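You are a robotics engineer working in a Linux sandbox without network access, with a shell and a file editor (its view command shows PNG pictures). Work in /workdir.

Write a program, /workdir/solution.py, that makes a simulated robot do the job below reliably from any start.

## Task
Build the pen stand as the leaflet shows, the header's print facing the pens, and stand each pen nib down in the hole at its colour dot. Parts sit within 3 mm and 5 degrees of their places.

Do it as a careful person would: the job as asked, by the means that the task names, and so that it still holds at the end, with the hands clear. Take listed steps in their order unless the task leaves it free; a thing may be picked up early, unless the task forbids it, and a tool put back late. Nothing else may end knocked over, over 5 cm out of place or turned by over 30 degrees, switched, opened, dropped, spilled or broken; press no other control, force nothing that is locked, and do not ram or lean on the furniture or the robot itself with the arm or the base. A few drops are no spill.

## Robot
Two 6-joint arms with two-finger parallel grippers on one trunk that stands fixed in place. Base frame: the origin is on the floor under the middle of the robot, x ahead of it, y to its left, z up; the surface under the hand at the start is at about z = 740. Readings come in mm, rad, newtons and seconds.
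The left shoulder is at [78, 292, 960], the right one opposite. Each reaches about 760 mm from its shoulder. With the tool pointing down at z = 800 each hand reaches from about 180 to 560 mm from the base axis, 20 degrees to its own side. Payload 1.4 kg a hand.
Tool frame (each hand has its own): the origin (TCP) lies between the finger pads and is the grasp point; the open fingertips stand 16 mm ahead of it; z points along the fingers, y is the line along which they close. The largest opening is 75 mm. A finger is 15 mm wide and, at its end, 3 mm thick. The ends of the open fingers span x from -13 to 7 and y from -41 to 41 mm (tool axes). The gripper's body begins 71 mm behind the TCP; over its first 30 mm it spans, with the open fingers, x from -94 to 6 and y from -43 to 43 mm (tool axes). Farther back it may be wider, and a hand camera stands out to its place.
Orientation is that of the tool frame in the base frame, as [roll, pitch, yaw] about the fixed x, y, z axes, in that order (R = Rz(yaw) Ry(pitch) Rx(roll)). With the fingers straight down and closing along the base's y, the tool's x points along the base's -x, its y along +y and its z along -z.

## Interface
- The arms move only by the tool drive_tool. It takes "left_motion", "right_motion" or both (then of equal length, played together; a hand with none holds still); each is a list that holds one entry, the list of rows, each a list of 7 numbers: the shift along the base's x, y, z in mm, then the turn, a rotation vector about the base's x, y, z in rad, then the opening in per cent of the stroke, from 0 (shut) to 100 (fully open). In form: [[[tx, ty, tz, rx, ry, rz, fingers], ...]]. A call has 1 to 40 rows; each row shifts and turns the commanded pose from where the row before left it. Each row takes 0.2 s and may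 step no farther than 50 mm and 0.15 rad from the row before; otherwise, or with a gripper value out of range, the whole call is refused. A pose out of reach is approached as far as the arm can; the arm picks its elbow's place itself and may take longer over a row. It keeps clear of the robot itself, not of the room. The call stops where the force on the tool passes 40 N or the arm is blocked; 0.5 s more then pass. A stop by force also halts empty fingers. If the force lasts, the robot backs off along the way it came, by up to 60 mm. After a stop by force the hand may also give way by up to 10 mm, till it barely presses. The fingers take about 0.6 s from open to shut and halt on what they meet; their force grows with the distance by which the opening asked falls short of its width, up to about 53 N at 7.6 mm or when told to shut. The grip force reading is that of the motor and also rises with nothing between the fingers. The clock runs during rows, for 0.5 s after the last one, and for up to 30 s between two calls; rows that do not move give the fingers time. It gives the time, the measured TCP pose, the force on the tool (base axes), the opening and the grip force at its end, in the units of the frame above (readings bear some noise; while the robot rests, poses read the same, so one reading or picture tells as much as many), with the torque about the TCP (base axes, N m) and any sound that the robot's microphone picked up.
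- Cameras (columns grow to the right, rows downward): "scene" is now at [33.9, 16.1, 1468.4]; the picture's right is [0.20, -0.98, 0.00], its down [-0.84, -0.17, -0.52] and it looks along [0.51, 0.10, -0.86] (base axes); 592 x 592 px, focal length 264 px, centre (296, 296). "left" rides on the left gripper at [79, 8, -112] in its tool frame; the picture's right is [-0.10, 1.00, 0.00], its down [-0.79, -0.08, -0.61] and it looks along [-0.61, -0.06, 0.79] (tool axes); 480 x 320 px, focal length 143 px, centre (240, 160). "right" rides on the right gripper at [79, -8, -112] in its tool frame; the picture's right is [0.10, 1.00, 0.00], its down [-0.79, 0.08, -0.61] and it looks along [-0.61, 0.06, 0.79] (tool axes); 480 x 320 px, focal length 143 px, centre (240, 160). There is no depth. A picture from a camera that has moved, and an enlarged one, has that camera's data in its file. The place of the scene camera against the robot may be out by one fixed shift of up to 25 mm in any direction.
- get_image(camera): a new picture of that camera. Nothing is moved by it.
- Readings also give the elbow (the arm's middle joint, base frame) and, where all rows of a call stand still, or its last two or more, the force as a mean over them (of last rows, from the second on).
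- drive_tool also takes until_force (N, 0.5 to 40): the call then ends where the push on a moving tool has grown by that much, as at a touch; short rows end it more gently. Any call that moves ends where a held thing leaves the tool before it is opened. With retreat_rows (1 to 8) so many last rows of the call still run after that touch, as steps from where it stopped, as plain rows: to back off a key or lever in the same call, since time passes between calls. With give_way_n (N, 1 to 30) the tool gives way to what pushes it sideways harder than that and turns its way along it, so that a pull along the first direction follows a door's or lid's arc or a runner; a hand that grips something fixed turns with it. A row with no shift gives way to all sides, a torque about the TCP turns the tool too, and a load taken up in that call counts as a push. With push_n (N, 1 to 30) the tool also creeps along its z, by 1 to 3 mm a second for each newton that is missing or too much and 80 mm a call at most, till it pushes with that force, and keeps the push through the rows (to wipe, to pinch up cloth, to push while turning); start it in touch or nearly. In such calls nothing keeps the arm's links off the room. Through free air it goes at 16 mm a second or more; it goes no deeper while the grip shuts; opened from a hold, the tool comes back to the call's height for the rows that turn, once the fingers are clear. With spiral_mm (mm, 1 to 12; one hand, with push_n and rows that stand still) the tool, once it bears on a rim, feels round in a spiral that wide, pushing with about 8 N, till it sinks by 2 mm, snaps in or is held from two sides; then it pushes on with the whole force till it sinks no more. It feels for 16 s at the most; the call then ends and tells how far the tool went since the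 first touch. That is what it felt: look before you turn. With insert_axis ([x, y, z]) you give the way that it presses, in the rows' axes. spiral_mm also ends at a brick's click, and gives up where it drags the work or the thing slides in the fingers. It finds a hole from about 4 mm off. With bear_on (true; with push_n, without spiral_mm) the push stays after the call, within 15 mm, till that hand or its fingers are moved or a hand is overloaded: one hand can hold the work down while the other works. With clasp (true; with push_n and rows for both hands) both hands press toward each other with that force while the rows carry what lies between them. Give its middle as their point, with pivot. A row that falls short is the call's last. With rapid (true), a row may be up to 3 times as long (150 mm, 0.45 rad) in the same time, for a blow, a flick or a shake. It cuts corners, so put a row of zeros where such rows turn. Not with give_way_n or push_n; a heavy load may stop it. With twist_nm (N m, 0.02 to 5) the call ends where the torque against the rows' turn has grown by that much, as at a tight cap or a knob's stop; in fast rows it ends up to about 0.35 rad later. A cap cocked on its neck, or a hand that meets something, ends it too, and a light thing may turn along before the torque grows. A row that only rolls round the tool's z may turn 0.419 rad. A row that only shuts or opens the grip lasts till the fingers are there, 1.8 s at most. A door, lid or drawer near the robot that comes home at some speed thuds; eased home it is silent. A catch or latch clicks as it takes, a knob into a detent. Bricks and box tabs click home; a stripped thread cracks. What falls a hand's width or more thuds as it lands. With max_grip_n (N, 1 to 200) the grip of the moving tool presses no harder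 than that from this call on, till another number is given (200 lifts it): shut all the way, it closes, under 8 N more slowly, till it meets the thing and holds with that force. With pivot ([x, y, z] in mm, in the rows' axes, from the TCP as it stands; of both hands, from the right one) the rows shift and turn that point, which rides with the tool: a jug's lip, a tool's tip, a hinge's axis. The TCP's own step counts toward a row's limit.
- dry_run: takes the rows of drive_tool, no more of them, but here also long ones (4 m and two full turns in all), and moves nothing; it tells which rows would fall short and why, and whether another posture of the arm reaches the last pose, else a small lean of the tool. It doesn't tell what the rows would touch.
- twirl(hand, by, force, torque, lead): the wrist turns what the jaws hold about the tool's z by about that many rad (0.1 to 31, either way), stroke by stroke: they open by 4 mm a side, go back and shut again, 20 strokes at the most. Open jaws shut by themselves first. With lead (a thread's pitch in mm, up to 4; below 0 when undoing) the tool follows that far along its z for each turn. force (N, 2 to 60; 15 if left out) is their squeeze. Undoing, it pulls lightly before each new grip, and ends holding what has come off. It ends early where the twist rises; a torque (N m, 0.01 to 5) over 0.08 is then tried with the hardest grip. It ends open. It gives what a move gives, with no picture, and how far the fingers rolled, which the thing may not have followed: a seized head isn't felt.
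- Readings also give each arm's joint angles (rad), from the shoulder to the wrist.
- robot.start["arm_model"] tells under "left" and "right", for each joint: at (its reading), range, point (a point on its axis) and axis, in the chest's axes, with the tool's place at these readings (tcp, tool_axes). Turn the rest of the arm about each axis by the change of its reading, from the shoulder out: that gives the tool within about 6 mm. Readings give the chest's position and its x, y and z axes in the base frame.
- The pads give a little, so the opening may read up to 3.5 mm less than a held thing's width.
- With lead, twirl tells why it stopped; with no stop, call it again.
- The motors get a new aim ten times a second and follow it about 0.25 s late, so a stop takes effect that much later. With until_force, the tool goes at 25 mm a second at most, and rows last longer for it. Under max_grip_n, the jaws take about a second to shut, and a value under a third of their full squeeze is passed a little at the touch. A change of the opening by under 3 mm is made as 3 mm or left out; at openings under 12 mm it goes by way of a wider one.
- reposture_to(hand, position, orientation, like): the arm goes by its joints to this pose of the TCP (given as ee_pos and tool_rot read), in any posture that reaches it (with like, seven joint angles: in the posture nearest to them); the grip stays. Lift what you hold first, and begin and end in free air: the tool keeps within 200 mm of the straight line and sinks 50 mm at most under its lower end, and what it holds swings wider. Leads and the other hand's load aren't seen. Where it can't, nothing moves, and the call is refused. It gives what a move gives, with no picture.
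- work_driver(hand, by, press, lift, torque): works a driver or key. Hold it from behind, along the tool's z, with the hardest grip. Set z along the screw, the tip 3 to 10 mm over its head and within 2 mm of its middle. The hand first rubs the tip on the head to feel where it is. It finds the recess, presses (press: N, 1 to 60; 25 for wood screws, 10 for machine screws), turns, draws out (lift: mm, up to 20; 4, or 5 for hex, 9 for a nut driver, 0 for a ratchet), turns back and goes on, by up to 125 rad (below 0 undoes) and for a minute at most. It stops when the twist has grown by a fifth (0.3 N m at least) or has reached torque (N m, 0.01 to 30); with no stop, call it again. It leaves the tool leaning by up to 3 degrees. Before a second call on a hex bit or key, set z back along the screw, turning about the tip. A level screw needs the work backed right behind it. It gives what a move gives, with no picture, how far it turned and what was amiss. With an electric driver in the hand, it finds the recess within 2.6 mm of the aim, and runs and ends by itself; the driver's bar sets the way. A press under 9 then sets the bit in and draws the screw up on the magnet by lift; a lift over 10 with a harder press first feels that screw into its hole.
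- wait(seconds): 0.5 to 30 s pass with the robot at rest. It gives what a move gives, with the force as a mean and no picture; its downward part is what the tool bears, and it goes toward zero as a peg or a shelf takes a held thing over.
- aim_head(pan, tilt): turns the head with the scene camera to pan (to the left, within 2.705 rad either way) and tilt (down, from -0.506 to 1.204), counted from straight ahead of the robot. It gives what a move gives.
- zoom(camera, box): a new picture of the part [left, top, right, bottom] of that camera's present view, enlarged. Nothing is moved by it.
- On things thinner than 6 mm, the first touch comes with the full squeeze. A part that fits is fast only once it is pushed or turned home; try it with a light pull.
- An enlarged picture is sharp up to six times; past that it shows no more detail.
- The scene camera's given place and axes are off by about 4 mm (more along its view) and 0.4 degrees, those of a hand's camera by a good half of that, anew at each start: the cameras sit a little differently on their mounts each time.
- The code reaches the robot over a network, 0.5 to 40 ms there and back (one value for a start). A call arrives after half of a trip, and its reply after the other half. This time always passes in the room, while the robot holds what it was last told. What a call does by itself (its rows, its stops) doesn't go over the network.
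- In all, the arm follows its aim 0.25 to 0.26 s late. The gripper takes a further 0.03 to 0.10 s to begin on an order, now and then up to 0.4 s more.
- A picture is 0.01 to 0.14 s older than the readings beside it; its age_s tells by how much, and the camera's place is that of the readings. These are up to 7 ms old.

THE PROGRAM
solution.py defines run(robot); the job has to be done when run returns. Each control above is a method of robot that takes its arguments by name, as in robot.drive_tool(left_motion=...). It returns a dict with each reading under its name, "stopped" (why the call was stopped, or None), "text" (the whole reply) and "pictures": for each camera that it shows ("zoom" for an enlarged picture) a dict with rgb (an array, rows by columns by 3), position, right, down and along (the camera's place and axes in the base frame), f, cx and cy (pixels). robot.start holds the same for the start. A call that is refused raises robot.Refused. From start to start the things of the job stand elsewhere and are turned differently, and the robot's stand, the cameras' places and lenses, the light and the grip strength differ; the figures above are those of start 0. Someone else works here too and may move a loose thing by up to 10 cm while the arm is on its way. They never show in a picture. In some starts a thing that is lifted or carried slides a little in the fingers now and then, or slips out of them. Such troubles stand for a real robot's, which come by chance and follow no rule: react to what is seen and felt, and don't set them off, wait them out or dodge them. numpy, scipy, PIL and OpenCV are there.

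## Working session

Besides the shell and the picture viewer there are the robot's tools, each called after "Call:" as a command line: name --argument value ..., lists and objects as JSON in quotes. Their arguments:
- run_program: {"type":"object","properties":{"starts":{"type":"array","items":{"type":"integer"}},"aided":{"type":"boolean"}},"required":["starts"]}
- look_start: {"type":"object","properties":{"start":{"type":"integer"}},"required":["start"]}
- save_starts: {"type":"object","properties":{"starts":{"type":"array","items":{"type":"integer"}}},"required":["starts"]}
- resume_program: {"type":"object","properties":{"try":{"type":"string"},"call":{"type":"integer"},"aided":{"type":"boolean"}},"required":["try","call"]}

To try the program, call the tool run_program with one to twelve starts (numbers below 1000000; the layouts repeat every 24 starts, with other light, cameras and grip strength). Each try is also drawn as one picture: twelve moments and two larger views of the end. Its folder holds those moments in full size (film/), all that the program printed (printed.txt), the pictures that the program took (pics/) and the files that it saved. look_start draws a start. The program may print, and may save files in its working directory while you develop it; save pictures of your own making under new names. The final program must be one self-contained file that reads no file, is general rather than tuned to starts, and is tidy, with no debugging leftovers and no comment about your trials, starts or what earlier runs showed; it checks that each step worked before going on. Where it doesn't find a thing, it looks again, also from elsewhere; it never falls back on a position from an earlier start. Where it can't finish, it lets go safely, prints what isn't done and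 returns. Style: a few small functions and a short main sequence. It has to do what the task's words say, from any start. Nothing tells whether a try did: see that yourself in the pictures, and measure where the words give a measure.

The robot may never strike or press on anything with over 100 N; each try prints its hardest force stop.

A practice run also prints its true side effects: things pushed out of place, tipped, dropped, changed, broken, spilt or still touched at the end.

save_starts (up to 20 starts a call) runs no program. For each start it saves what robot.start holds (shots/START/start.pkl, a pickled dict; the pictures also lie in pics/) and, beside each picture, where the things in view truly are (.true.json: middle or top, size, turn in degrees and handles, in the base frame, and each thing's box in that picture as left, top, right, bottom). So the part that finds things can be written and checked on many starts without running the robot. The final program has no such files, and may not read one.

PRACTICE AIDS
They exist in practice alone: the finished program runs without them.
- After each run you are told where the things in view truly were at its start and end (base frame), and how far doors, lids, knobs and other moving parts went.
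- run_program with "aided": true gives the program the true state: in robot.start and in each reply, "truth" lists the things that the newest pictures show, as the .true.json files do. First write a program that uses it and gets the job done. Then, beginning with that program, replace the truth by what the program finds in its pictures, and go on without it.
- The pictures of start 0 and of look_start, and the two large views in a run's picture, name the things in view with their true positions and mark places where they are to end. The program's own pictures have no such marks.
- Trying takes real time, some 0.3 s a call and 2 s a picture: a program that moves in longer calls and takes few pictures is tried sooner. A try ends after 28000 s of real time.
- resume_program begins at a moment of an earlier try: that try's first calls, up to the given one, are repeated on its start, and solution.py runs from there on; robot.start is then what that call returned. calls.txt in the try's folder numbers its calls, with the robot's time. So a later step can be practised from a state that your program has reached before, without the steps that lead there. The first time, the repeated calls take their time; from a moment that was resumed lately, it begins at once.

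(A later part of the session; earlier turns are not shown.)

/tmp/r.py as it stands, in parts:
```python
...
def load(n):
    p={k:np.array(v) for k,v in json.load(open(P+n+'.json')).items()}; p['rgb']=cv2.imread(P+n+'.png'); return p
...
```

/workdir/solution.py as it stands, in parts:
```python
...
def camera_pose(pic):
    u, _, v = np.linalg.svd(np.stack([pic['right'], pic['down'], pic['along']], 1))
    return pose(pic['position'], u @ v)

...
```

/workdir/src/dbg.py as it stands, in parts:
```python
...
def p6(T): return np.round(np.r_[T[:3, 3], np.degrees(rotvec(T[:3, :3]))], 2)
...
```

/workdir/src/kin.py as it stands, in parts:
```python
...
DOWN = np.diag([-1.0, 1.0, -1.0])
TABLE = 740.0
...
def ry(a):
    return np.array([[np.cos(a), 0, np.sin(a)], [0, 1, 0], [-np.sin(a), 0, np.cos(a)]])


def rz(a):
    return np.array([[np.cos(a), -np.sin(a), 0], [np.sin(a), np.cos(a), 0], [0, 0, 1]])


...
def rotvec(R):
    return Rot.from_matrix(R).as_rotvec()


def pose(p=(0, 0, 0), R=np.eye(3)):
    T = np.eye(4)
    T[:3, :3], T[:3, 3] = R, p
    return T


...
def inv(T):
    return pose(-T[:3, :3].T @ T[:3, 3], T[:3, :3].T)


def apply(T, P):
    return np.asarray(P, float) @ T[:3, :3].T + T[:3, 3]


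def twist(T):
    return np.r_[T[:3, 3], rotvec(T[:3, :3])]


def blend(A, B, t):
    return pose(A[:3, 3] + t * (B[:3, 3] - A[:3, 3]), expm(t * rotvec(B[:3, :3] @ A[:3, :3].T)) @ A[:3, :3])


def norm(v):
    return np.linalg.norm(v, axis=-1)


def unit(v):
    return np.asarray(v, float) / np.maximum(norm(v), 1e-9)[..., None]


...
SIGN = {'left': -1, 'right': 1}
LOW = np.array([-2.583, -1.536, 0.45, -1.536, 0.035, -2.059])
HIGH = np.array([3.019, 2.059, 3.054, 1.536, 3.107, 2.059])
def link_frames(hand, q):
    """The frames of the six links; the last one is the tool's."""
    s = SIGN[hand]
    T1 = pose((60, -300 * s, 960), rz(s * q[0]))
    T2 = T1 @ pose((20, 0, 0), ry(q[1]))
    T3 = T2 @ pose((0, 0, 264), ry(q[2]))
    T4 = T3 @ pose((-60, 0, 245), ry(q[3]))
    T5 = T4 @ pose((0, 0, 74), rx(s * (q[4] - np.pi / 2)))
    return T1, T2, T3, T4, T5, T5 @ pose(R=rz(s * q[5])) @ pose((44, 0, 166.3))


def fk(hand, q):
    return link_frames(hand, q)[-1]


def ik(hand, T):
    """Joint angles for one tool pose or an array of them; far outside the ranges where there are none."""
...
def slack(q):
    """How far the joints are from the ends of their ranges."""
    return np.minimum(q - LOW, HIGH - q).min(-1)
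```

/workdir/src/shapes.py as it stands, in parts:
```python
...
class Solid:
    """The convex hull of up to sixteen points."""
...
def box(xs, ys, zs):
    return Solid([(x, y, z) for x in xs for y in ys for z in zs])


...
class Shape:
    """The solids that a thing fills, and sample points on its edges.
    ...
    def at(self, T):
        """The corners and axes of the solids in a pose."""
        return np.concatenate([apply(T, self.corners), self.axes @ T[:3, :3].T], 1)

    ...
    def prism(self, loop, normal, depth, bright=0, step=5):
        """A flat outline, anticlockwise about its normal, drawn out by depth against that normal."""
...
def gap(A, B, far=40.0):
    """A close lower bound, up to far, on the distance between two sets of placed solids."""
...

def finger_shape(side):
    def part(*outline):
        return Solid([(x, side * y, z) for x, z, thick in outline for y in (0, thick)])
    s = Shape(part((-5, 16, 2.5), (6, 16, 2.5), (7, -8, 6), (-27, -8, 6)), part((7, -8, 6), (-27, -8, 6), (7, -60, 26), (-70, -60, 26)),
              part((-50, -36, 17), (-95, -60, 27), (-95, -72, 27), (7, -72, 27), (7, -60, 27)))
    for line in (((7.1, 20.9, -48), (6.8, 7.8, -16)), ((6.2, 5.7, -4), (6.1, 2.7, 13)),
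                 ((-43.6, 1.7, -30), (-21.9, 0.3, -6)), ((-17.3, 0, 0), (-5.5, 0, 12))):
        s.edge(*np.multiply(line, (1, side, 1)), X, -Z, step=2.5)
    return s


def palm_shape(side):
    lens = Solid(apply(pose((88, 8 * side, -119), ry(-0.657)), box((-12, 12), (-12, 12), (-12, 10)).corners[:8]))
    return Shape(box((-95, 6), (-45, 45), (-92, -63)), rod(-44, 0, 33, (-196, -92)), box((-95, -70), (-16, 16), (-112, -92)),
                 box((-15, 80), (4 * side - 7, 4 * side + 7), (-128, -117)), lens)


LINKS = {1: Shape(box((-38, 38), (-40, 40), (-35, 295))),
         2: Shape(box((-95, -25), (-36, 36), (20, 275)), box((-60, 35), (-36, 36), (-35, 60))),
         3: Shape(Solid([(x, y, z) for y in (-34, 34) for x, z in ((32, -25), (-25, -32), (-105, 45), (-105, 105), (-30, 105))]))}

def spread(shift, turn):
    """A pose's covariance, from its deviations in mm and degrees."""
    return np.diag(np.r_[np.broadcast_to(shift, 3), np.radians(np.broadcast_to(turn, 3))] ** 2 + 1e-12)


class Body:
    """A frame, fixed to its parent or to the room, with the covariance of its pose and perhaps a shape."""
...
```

View /tmp/m.png

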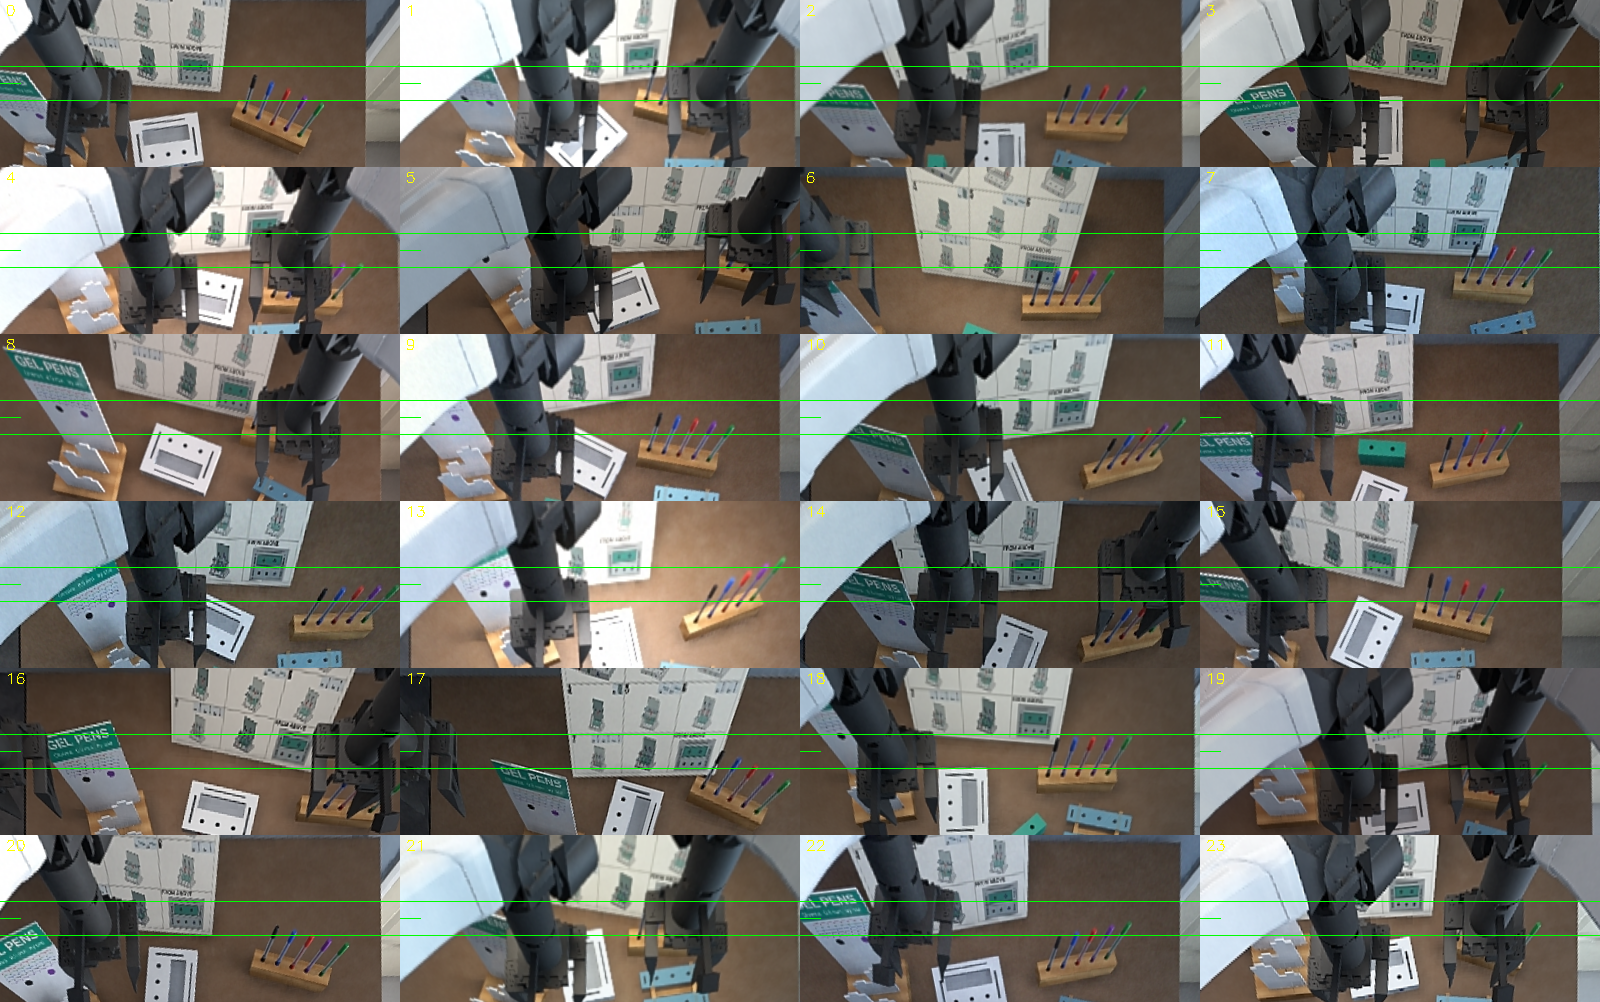

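```bash
cd /workdir && cat > src/arm.py <<'E'


# ---------------------------------------------------------------- the arms

STROKE = 75.0
STICKING = np.radians([0.1, 0.45, -0.45, 0.25, 0.4, 0.2])
LEVERS = np.array([450, 450, 380, 280, 220, 150])
ROOM = Shape(box((0, 1000), (-900, 900), (600, TABLE)), box((-100, 170), (-430, 430), (860, 895)), box((-60, 50), (-50, 50), (895, 1500)),
             box((0, 1000), (690, 900), (600, 1100)), box((0, 1000), (-900, -690), (600, 1100))).at(np.eye(4))


class Trouble(Exception):
    """A step went wrong and has to be begun again."""


def eased(n):
    t = np.arange(1, n + 1) / n
    return t * t * (3 - 2 * t)


def row_between(A, B):
    return np.r_[B[:3, 3] - A[:3, 3], rotvec(B[:3, :3] @ A[:3, :3].T)]


class Arm(Body):
    """An arm. As a body it is the tool where it truly stands: the readings, put right by six joint offsets and a shift."""

    def __init__(self, robot, hand):
        super().__init__(np.eye(4), palm_shape(-SIGN[hand]), name=hand + ' hand')
        self.robot, self.hand, self.load, self.q, self.opening = robot, hand, None, None, STROKE
        self.bias, self.doubt = np.zeros(9), np.diag(np.r_[np.radians([0.8, 0.5, 0.8, 2.5, 2.2, 2.5]), 15, 13, 4] ** 2)
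        self.fingers = {side: Body(np.eye(4), finger_shape(side), self) for side in (-1, 1)}
        self.links = [Body(np.eye(4), shape) for shape in LINKS]
        self.read(robot.start)
        self.aim = self.reading
        mount = inv(self.reading) @ camera_pose(robot.start['pictures'][hand])
        self.camera = Body(mount, parent=self, name=hand, doubt=spread((1.5, 1.5, 3.5), 0.1))

    def bodies(self):
        return [self, *self.fingers.values(), *self.links]

    def frames(self, q):
        return pose(self.bias[6:]) @ link_frames(self.hand, q + self.bias[:6])

    def joints(self, T):
        """The joint readings at which the tool truly stands at T."""
        return ik(self.hand, pose(-self.bias[6:]) @ T) - self.bias[:6]

    def read(self, reply):
        self.reading = pose(reply[self.hand + '_ee_pos'], Rot.from_euler('xyz', reply[self.hand + '_tool_rot']).as_matrix())
        self.width, q = reply[self.hand + '_gripper_width'], ik(self.hand, self.reading)
        moved = 0 if self.q is None else norm((q - self.q) * LEVERS)
        self.doubt[:6, :6] += np.eye(6) * np.radians(1) ** 2 * (moved / 8000 + 0.004 * min(moved / 3, 1))
        self.q = q
        self.update()

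    def update(self):
        *links, _, self.local = self.frames(self.q)
        for body, T in zip(self.links, links):
            body.local = T
        for side, finger in self.fingers.items():
            finger.local = pose((0, side * self.width / 2, 0))

    def slopes(self):
        """How the tool moves, in its own axes, with each of the nine errors."""
        T = self.frames(self.q)[-1]
        turns = [twist(inv(T) @ self.frames(self.q + dq)[-1]) * 1e4 for dq in np.eye(6) / 1e4]
        return np.column_stack(turns + [np.r_[axis, 0, 0, 0] for axis in T[:3, :3]])

    def root(self):
        return self.slopes() @ np.linalg.cholesky(self.doubt)

    def learn(self, z, cov):
        L, J = np.linalg.cholesky(self.doubt), self.slopes()
        self.bias = self.bias + L @ z
        self.bias += L @ np.linalg.pinv(J @ L) @ twist(inv(self.frames(self.q)[-1]) @ self.local)
        self.doubt = L @ cov @ L.T
        self.update()

    def solids(self, q, opening):
        """The solids of the fingers, of the palm and of the links."""
        *links, _, T = self.frames(q)
        fingers = [f.shape.at(T @ pose((0, side * opening / 2, 0))) for side, f in self.fingers.items()]
        return np.concatenate(fingers), self.shape.at(T), np.concatenate([s.at(L) for s, L in zip(LINKS, links)])

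    def room(self, q, obstacles):
        """How much room the arm and its load have at these joint readings."""
        fingers, palm, links = self.solids(q, self.width)
        hand = [fingers, palm] + ([self.load.shape.at(self.frames(q)[-1] @ self.load.local)] if self.load else [])
        return min(gap(np.concatenate(hand + [links[1:]]), obstacles, 60), gap(np.concatenate(hand), links[:2], 60))

    def play(self, path):
        """Drive through poses that are given as readings."""
        for start in range(0, len(path), 40):
            poses = [self.aim] + path[start:start + 40]
            rows = [[*map(float, row_between(A, B)), self.opening / STROKE * 100] for A, B in zip(poses, poses[1:])]
            reply = self.robot.drive_tool(**{self.hand + '_motion': [rows]})
            self.read(reply)
            self.aim = poses[-1]
            why = reply['stopped'] or next((reply[key] for key in reply if 'out of reach' in key), None)
            if why:
                self.aim = self.reading
                raise Trouble(f'the {self.name} stopped: {why}')

    def sweep(self, route):
        """Move through joint readings, easing into each of them."""
        path = []
        for a, b in zip([ik(self.hand, self.aim)] + route, route):
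            for n in itertools.count(2 + int(norm((b - a) * LEVERS) / 60)):
                poses = [fk(self.hand, a + t * (b - a)) for t in (0, *eased(n))]
                steps = np.array([row_between(A, B) for A, B in zip(poses, poses[1:])])
                if norm(steps[:, :3]).max() < 42 and norm(steps[:, 3:]).max() < 0.135:
                    break
            path += poses[1:]
        self.play(path)

    def slide(self, T, pace=10, shakes=()):
        """Move straight to T. Small shakes of the joints at the end free them from their friction."""
        q = self.joints(T)
        if slack(q) < 0.012:
            raise Trouble(f'the {self.name} cannot reach there')
        end = fk(self.hand, q)
        step = row_between(self.aim, end)
        n = 1 + int(max(norm(step[:3]), 300 * norm(step[3:])) / pace + 0.6)
        self.play([blend(self.aim, end, t) for t in eased(n)] + [fk(self.hand, q + k * STICKING) for k in shakes])

    def settle(self, T, points, within, tries=4):
        """Bring the tool to T until the given points, which ride with it, are within so many mm of their places."""
        for sign in np.resize([1, -1], tries):
            self.slide(T, shakes=sign * np.array([2, -1.8, 1.6, -1.4, 1.2, -1, 0]))
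            if norm(apply(self.T, points) - apply(T, points)).max() < within:
                break
        log('  settle', self.hand, p6(inv(T) @ self.T), round(norm(apply(self.T, points) - apply(T, points)).max(), 1))  #DBG

    def grip(self, opening):
        self.opening = min(opening, STROKE)
        self.play([self.aim])

    def relax(self):
        """Aim at the pose that the tool has, so that it presses on nothing."""
        self.slide(self.T)


def find_route(arm, goal, obstacles, margin=22):
    """Joint readings that lead the arm to a goal in straight stretches: two random trees, then shortcuts."""
    ends = [(q, arm.room(q, obstacles) - 2) for q in (arm.q, goal)]

    def advance(a, b):
        length, t = norm((b - a) * LEVERS) + 1e-6, 0
        while t < 1:
            q = a + t * (b - a)
            spare = arm.room(q, obstacles) - min([margin] + [room + 0.12 * norm((q - end) * LEVERS) for end, room in ends])
            if spare < 0:
                return max(0, t - 25 / length)
            t += (7 + spare) / length
        return 1

    def grow(tree, target):
        way = min(tree, key=lambda w: norm((w[-1] - target) * LEVERS))
        t = advance(way[-1], target)
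        if t > 0:
            tree.append(way + [way[-1] + t * (target - way[-1])])
        return t

    rng, trees = np.random.default_rng(), ([[arm.q]], [[goal]])
    route = [arm.q, goal] if advance(arm.q, goal) == 1 else None
    for i in range(0 if route else 700):
        around = trees[i % 2][rng.integers(len(trees[i % 2]))][-1]
        target = (around + rng.normal(size=6) / LEVERS * rng.uniform(20, 140)).clip(LOW + 0.06, HIGH - 0.06)
        if grow(trees[i % 2], target) and grow(trees[1 - i % 2], trees[i % 2][-1][-1]) == 1:
            route = trees[0][-1] + trees[1][-1][-2::-1]
            break
    if not route:
        raise Trouble(f'the {arm.name} finds no free way')
    for _ in range(12 if len(route) > 2 else 0):
        i, (s, t) = rng.integers(1, len(route) - 1), rng.uniform(0.2, 1, 2)
        a, b = route[i] + s * (route[i - 1] - route[i]), route[i] + t * (route[i + 1] - route[i])
        if advance(a, b) == 1:
            route[i:i + 1] = [a, b]
    stops = [0]
    while stops[-1] < len(route) - 1:
        here = stops[-1]
        stops.append(next(k for k in range(len(route) - 1, here, -1) if k == here + 1 or advance(route[here], route[k]) == 1))
    return [route[k] for k in stops[1:]]
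E
python3 - <<'E'
s=open('/workdir/src/shapes.py').read()
a=s.index('LINKS = {'); b=s.index('def spread(')
s=s[:a]+'''LINKS = (Shape(box((-45, 55), (-48, 48), (-65, 35))), Shape(box((-38, 38), (-40, 40), (-35, 295))),
         Shape(box((-95, -25), (-36, 36), (20, 275)), box((-60, 35), (-36, 36), (-35, 60))),
         Shape(Solid([(x, y, z) for y in (-34, 34) for x, z in ((32, -25), (-25, -32), (-105, 45), (-105, 105), (-30, 105))])))


'''+s[b:]
s=s.replace('''def finger_shape(side):''','''def leaflet_shape():
    sheet = np.array([(-214, 60, 0), (214, 60, 0), (214, 218, 268), (-214, 218, 268)], float)
    normal = unit(np.cross(X, sheet[3] - sheet[0]))
    return Shape(Solid([*sheet, *(sheet[2:] * (1, 1, 0))])).prism(sheet, normal, 1, bright=1, step=12)


def finger_shape(side):''')
open('/workdir/src/shapes.py','w').write(s)
s=open('/workdir/src/kin.py').read()
s=s.replace("    return T1, T2, T3, T4, T5, T5 @ pose(R=rz(s * q[5])) @ pose((44, 0, 166.3))","    return np.stack([T1, T2, T3, T4, T5, T5 @ pose(R=rz(s * q[5])) @ pose((44, 0, 166.3))])")
open('/workdir/src/kin.py','w').write(s)
E
cat > build.py <<'E'
import sys,re
# python3 build.py [final] [extra files]
args=sys.argv[1:]; final='final' in args; extra=[a for a in args if a!='final']
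import os
parts=[f for f in ['kin','shapes','vis','arm','cell','job'] if os.path.exists(f'/workdir/src/{f}.py')]
s=''.join(open(f'/workdir/src/{f}.py').read() for f in parts)
if final: s='\n'.join(l for l in s.split('\n') if '#DBG' not in l)
else: s+='\n'+open('/workdir/src/dbg.py').read()+'\n'+open('/workdir/src/log.py').read()+''.join('\n'+open(f).read() for f in extra)
compile(s,'solution.py','exec'); open('/workdir/solution.py','w').write(s); print(s.count('\n'),'lines')
E
cat > src/log.py <<'E'
_LOG=[]
def log(*a):
    with open('log.txt','a') as f: print(*a,file=f)
E
cat > /tmp/x1.py <<'E'
def tool(p, yaw=0, tilt=0): return pose(p, rz(np.radians(yaw)) @ ry(-np.radians(tilt)) @ DOWN)
def run(robot):
    A={h:Arm(robot,h) for h in SIGN}
    for h,a in A.items():
        a.settle(a.T,np.zeros((1,3)),0.1,1)
        a.sweep([a.joints(tool((170,-480*SIGN[h],1010),-50*SIGN[h]))]); a.settle(tool((170,-480*SIGN[h],1010),-50*SIGN[h]),np.zeros((1,3)),0.1,1)
    a=A['right']; a.sweep([a.joints(tool((300,-150,1000),30))])
    def dry(path):
        P=[a.aim]+path; rows=[[*map(float,row_between(u,v)),100] for u,v in zip(P,P[1:])]
        return robot.dry_run(right_motion=[rows])
    first=True
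    for yaw in (0,90,-45):
      for z in (775,850,900,950):
        for y in (0,-120):
            xs=np.arange(330,149,-10)
            r=dry([tool((330,y,1000),yaw)]+[tool((x,y,z),yaw) for x in xs])
            if first: log(r.keys()); first=False
            log(yaw,y,z,r['text'][:330].replace('\n',' '))
    # command after a stop
    a.settle(tool((300,-150,1000),30),np.zeros((1,3)),0.1,1)
    try: a.slide(tool((300,-150,1100),30)) 
    except Trouble as e: log(e)
    T=fk('right',a.q)
    try: a.play([pose((8*i,0,0))@a.aim for i in range(1,30)])
    except Trouble as e: log(e, p6(a.T))
    a.slide(tool((300,-150,1000),30)); a.settle(tool((300,-150,1000),30),np.zeros((1,3)),0.1,1);a.settle(tool((300,-150,1000),30),np.zeros((1,3)),0.1,2)
    r=robot.reposture_to(hand='right',position=[300,-150,1000],orientation=list(Rot.from_matrix(tool((0,0,0),30)[:3,:3]).as_euler('xyz'))); a.read(r); log(r['text'][:200]); a.aim=tool((300,-150,1000),30); log(p6(inv(a.aim)@a.T))
    a.settle(tool((300,-150,1000),30),np.zeros((1,3)),0.1,1);a.settle(tool((300,-150,1000),30),np.zeros((1,3)),0.1,2)
    log(robot.get_image(camera='left').keys())
E
python3 build.py /tmp/x1.py
```

```text
789 lines
```

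Call:
run_program --starts '[17]' --aided true

```text
start 17: the program ran to its end; ended at 40 s after 42 calls; force stops 0; side effects: none; picture: runs/011_start17/film.png
truly, at the start (base frame, mm): pen stand base middle [441.0, -82.0, 751.0], turned 164.0 degrees; side panel middle [272.0, 164.0, 809.0], turned -14.0 degrees; side panel middle [325.0, 149.0, 809.0], turned 166.0 degrees; header board middle [390.0, 142.0, 871.0], turned -104.0 degrees; step block middle [222.0, -152.0, 763.0], turned -86.0 degrees; three-hole plate middle [319.0, -393.0, 757.0], turned -96.0 degrees; two-hole plate middle [240.0, -384.0, 757.0], turned -96.0 degrees; stick pen middle [517.0, -281.0, 820.0], turned -115.0 degrees; stick pen middle [500.0, -319.0, 820.0], turned -115.0 degrees; stick pen middle [482.0, -357.0, 820.0], turned -115.0 degrees; stick pen middle [465.0, -395.0, 820.0], turned -115.0 degrees; stick pen middle [447.0, -434.0, 820.0], turned -115.0 degrees; slotted block middle [332.0, 157.0, 753.0], turned -104.0 degrees; plate rest middle [279.0, -388.0, 747.0], turned -96.0 degrees; pen block middle [483.0, -356.0, 760.0], turned -115.0 degrees
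truly, at the end (base frame, mm): pen stand base middle [441.0, -82.0, 751.0], turned 164.0 degrees; side panel middle [272.0, 164.0, 809.0], turned -14.0 degrees; side panel middle [325.0, 149.0, 809.0], turned 166.0 degrees; header board middle [390.0, 142.0, 871.0], turned -104.0 degrees; step block middle [222.0, -152.0, 763.0], turned -86.0 degrees; three-hole plate middle [319.0, -393.0, 757.0], turned -96.0 degrees; two-hole plate middle [240.0, -384.0, 757.0], turned -96.0 degrees; stick pen middle [517.0, -281.0, 820.0], turned -115.0 degrees; stick pen middle [500.0, -319.0, 820.0], turned -115.0 degrees; stick pen middle [482.0, -357.0, 820.0], turned -115.0 degrees; stick pen middle [465.0, -395.0, 820.0], turned -115.0 degrees; stick pen middle [447.0, -434.0, 820.0], turned -115.0 degrees; plate rest middle [279.0, -388.0, 747.0], turned -96.0 degrees; short ruler middle [303.0, 753.0, 842.0], turned 84.0 degrees; pen block middle [483.0, -356.0, 760.0], turned -115.0 degrees; long ruler middle [408.0, 737.0, 867.0], turned -96.0 degrees
```

```bash
cd /workdir && cut -c1-420 runs/011_start17/log.txt
```

```text
  settle left [ 0.5   0.1  -0.    0.06  0.29  0.11] 0.5
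  settle left [ 0.01 -0.14  0.2   0.09  0.11  0.  ] 0.2
  settle right [ 0.4   0.31  0.9  -0.06 -0.12 -0.12] 1.0
  settle right [ 0.02  0.28  0.6   0.03 -0.   -0.  ] 0.7
dict_keys(['stopped', 'text', 'right hand would fall short', 'truth', 'pictures'])
0 0 775 right hand would fall short: row 1, 19, 20 (row 1: joint 4 at its end (1 is at the shoulder); short by 46.0 mm and 0.157 rad; no clear posture reaches the last pose from here)
0 -120 775 right hand would fall short: row 19, 20 (row 19: the arm would meet the robot's body; short by 11.0 mm and 0.0 rad; no clear posture reaches the last pose from here)
0 0 850 right hand would fall short: row 1, 19, 20 (row 1: joint 4 at its end (1 is at the shoulder); short by 46.0 mm and 0.157 rad; no clear posture reaches the last pose from here)
0 -120 850 right hand would fall short: row 19, 20 (row 19: the arm would meet the robot's body; short by 11.0 mm and 0.0 rad; no clear posture reaches the last pose from here)
0 0 900 right hand would fall short: row 1 (row 1: joint 4 at its end (1 is at the shoulder); short by 46.0 mm and 0.157 rad; another posture of the arm reaches the last pose)
0 -120 900 every row is in reach
0 0 950 right hand would fall short: row 1 (row 1: joint 4 at its end (1 is at the shoulder); short by 46.0 mm and 0.157 rad; another posture of the arm reaches the last pose)
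0 -120 950 every row is in reach
90 0 775 right hand would fall short: row 1, 13, 14, 15, 16, 17, 18, 19, 20 (row 1: joint 4 at its end (1 is at the shoulder); short by 45.0 mm and 0.314 rad; no clear posture reaches the last pose from here)
90 -120 775 right hand would fall short: row 13, 14, 15, 16, 17, 18, 19, 20 (row 13: the arm would meet the robot's body; short by 8.0 mm and 0.0 rad; no clear posture reaches the last pose from here)
90 0 850 right hand would fall short: row 1, 15, 16, 17, 18, 19, 20 (row 1: joint 4 at its end (1 is at the shoulder); short by 45.0 mm and 0.314 rad; no clear posture reaches the last pose from here)
90 -120 850 right hand would fall short: row 15, 16, 17, 18, 19, 20 (row 15: the arm would meet the robot's body; short by 9.0 mm and 0.0 rad; no clear posture reaches the last pose from here)
90 0 900 right hand would fall short: row 1 (row 1: joint 4 at its end (1 is at the shoulder); short by 45.0 mm and 0.314 rad; another posture of the arm reaches the last pose)
90 -120 900 every row is in reach
90 0 950 right hand would fall short: row 1 (row 1: joint 4 at its end (1 is at the shoulder); short by 45.0 mm and 0.314 rad; another posture of the arm reaches the last pose)
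90 -120 950 every row is in reach
-45 0 775 right hand would fall short: row 15, 16, 17, 18, 19, 20 (row 15: the arm would meet the robot's body; short by 12.0 mm and 0.0 rad; no clear posture reaches the last pose from here)
-45 -120 775 right hand would fall short: row 15, 16, 17, 18, 19, 20 (row 15: the arm would meet the robot's body; short by 12.0 mm and 0.0 rad; no clear posture reaches the last pose from here)
-45 0 850 right hand would fall short: row 16, 17, 18, 19, 20 (row 16: the arm would meet the robot's body; short by 10.0 mm and 0.0 rad; no clear posture reaches the last pose from here)
-45 -120 850 right hand would fall short: row 16, 17, 18, 19, 20 (row 16: the arm would meet the robot's body; short by 10.0 mm and 0.0 rad; no clear posture reaches the last pose from here)
-45 0 900 every row is in reach
-45 -120 900 every row is in reach
-45 0 950 every row is in reach
-45 -120 950 every row is in reach
  settle right [ 0.31 -0.74  1.    0.09 -0.11  0.12] 1.3
the right hand cannot reach there
the right hand stopped: row 12 (row 12: joint 4 at its end (1 is at the shoulder); short by 9.0 mm and 0.0 rad) [ 386.1  -149.5   997.3   -46.52  173.63   -0.42]
  settle right [-0.56 -1.83 -0.3  -0.38 -0.11 -0.  ] 1.9
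  settle right [-1.22 -2.09  0.2   0.03 -0.29  0.  ] 2.4
time: 33.1
left_ee_pos: [170.1, 480.0, 1009.8]
left_tool_rot: [-3.14, -0.002, -2.267]
left_wrist_force: [0.3, 0.5, 0.4]
left_ft_torque: [0.04, -0.02, -0.03]
left_gripper_width: 75.0
left_finger_force:
[-0.78 -1.26  0.3   0.03 -0.06 -0.11]
  settle right [ 0.23 -0.79  1.8  -0.03  0.11  0.29] 2.0
  settle right [-0.37 -0.56  1.3  -0.03  0.11  0.  ] 1.5
dict_keys(['stopped', 'text', 'taken', 'truth', 'pictures'])
```

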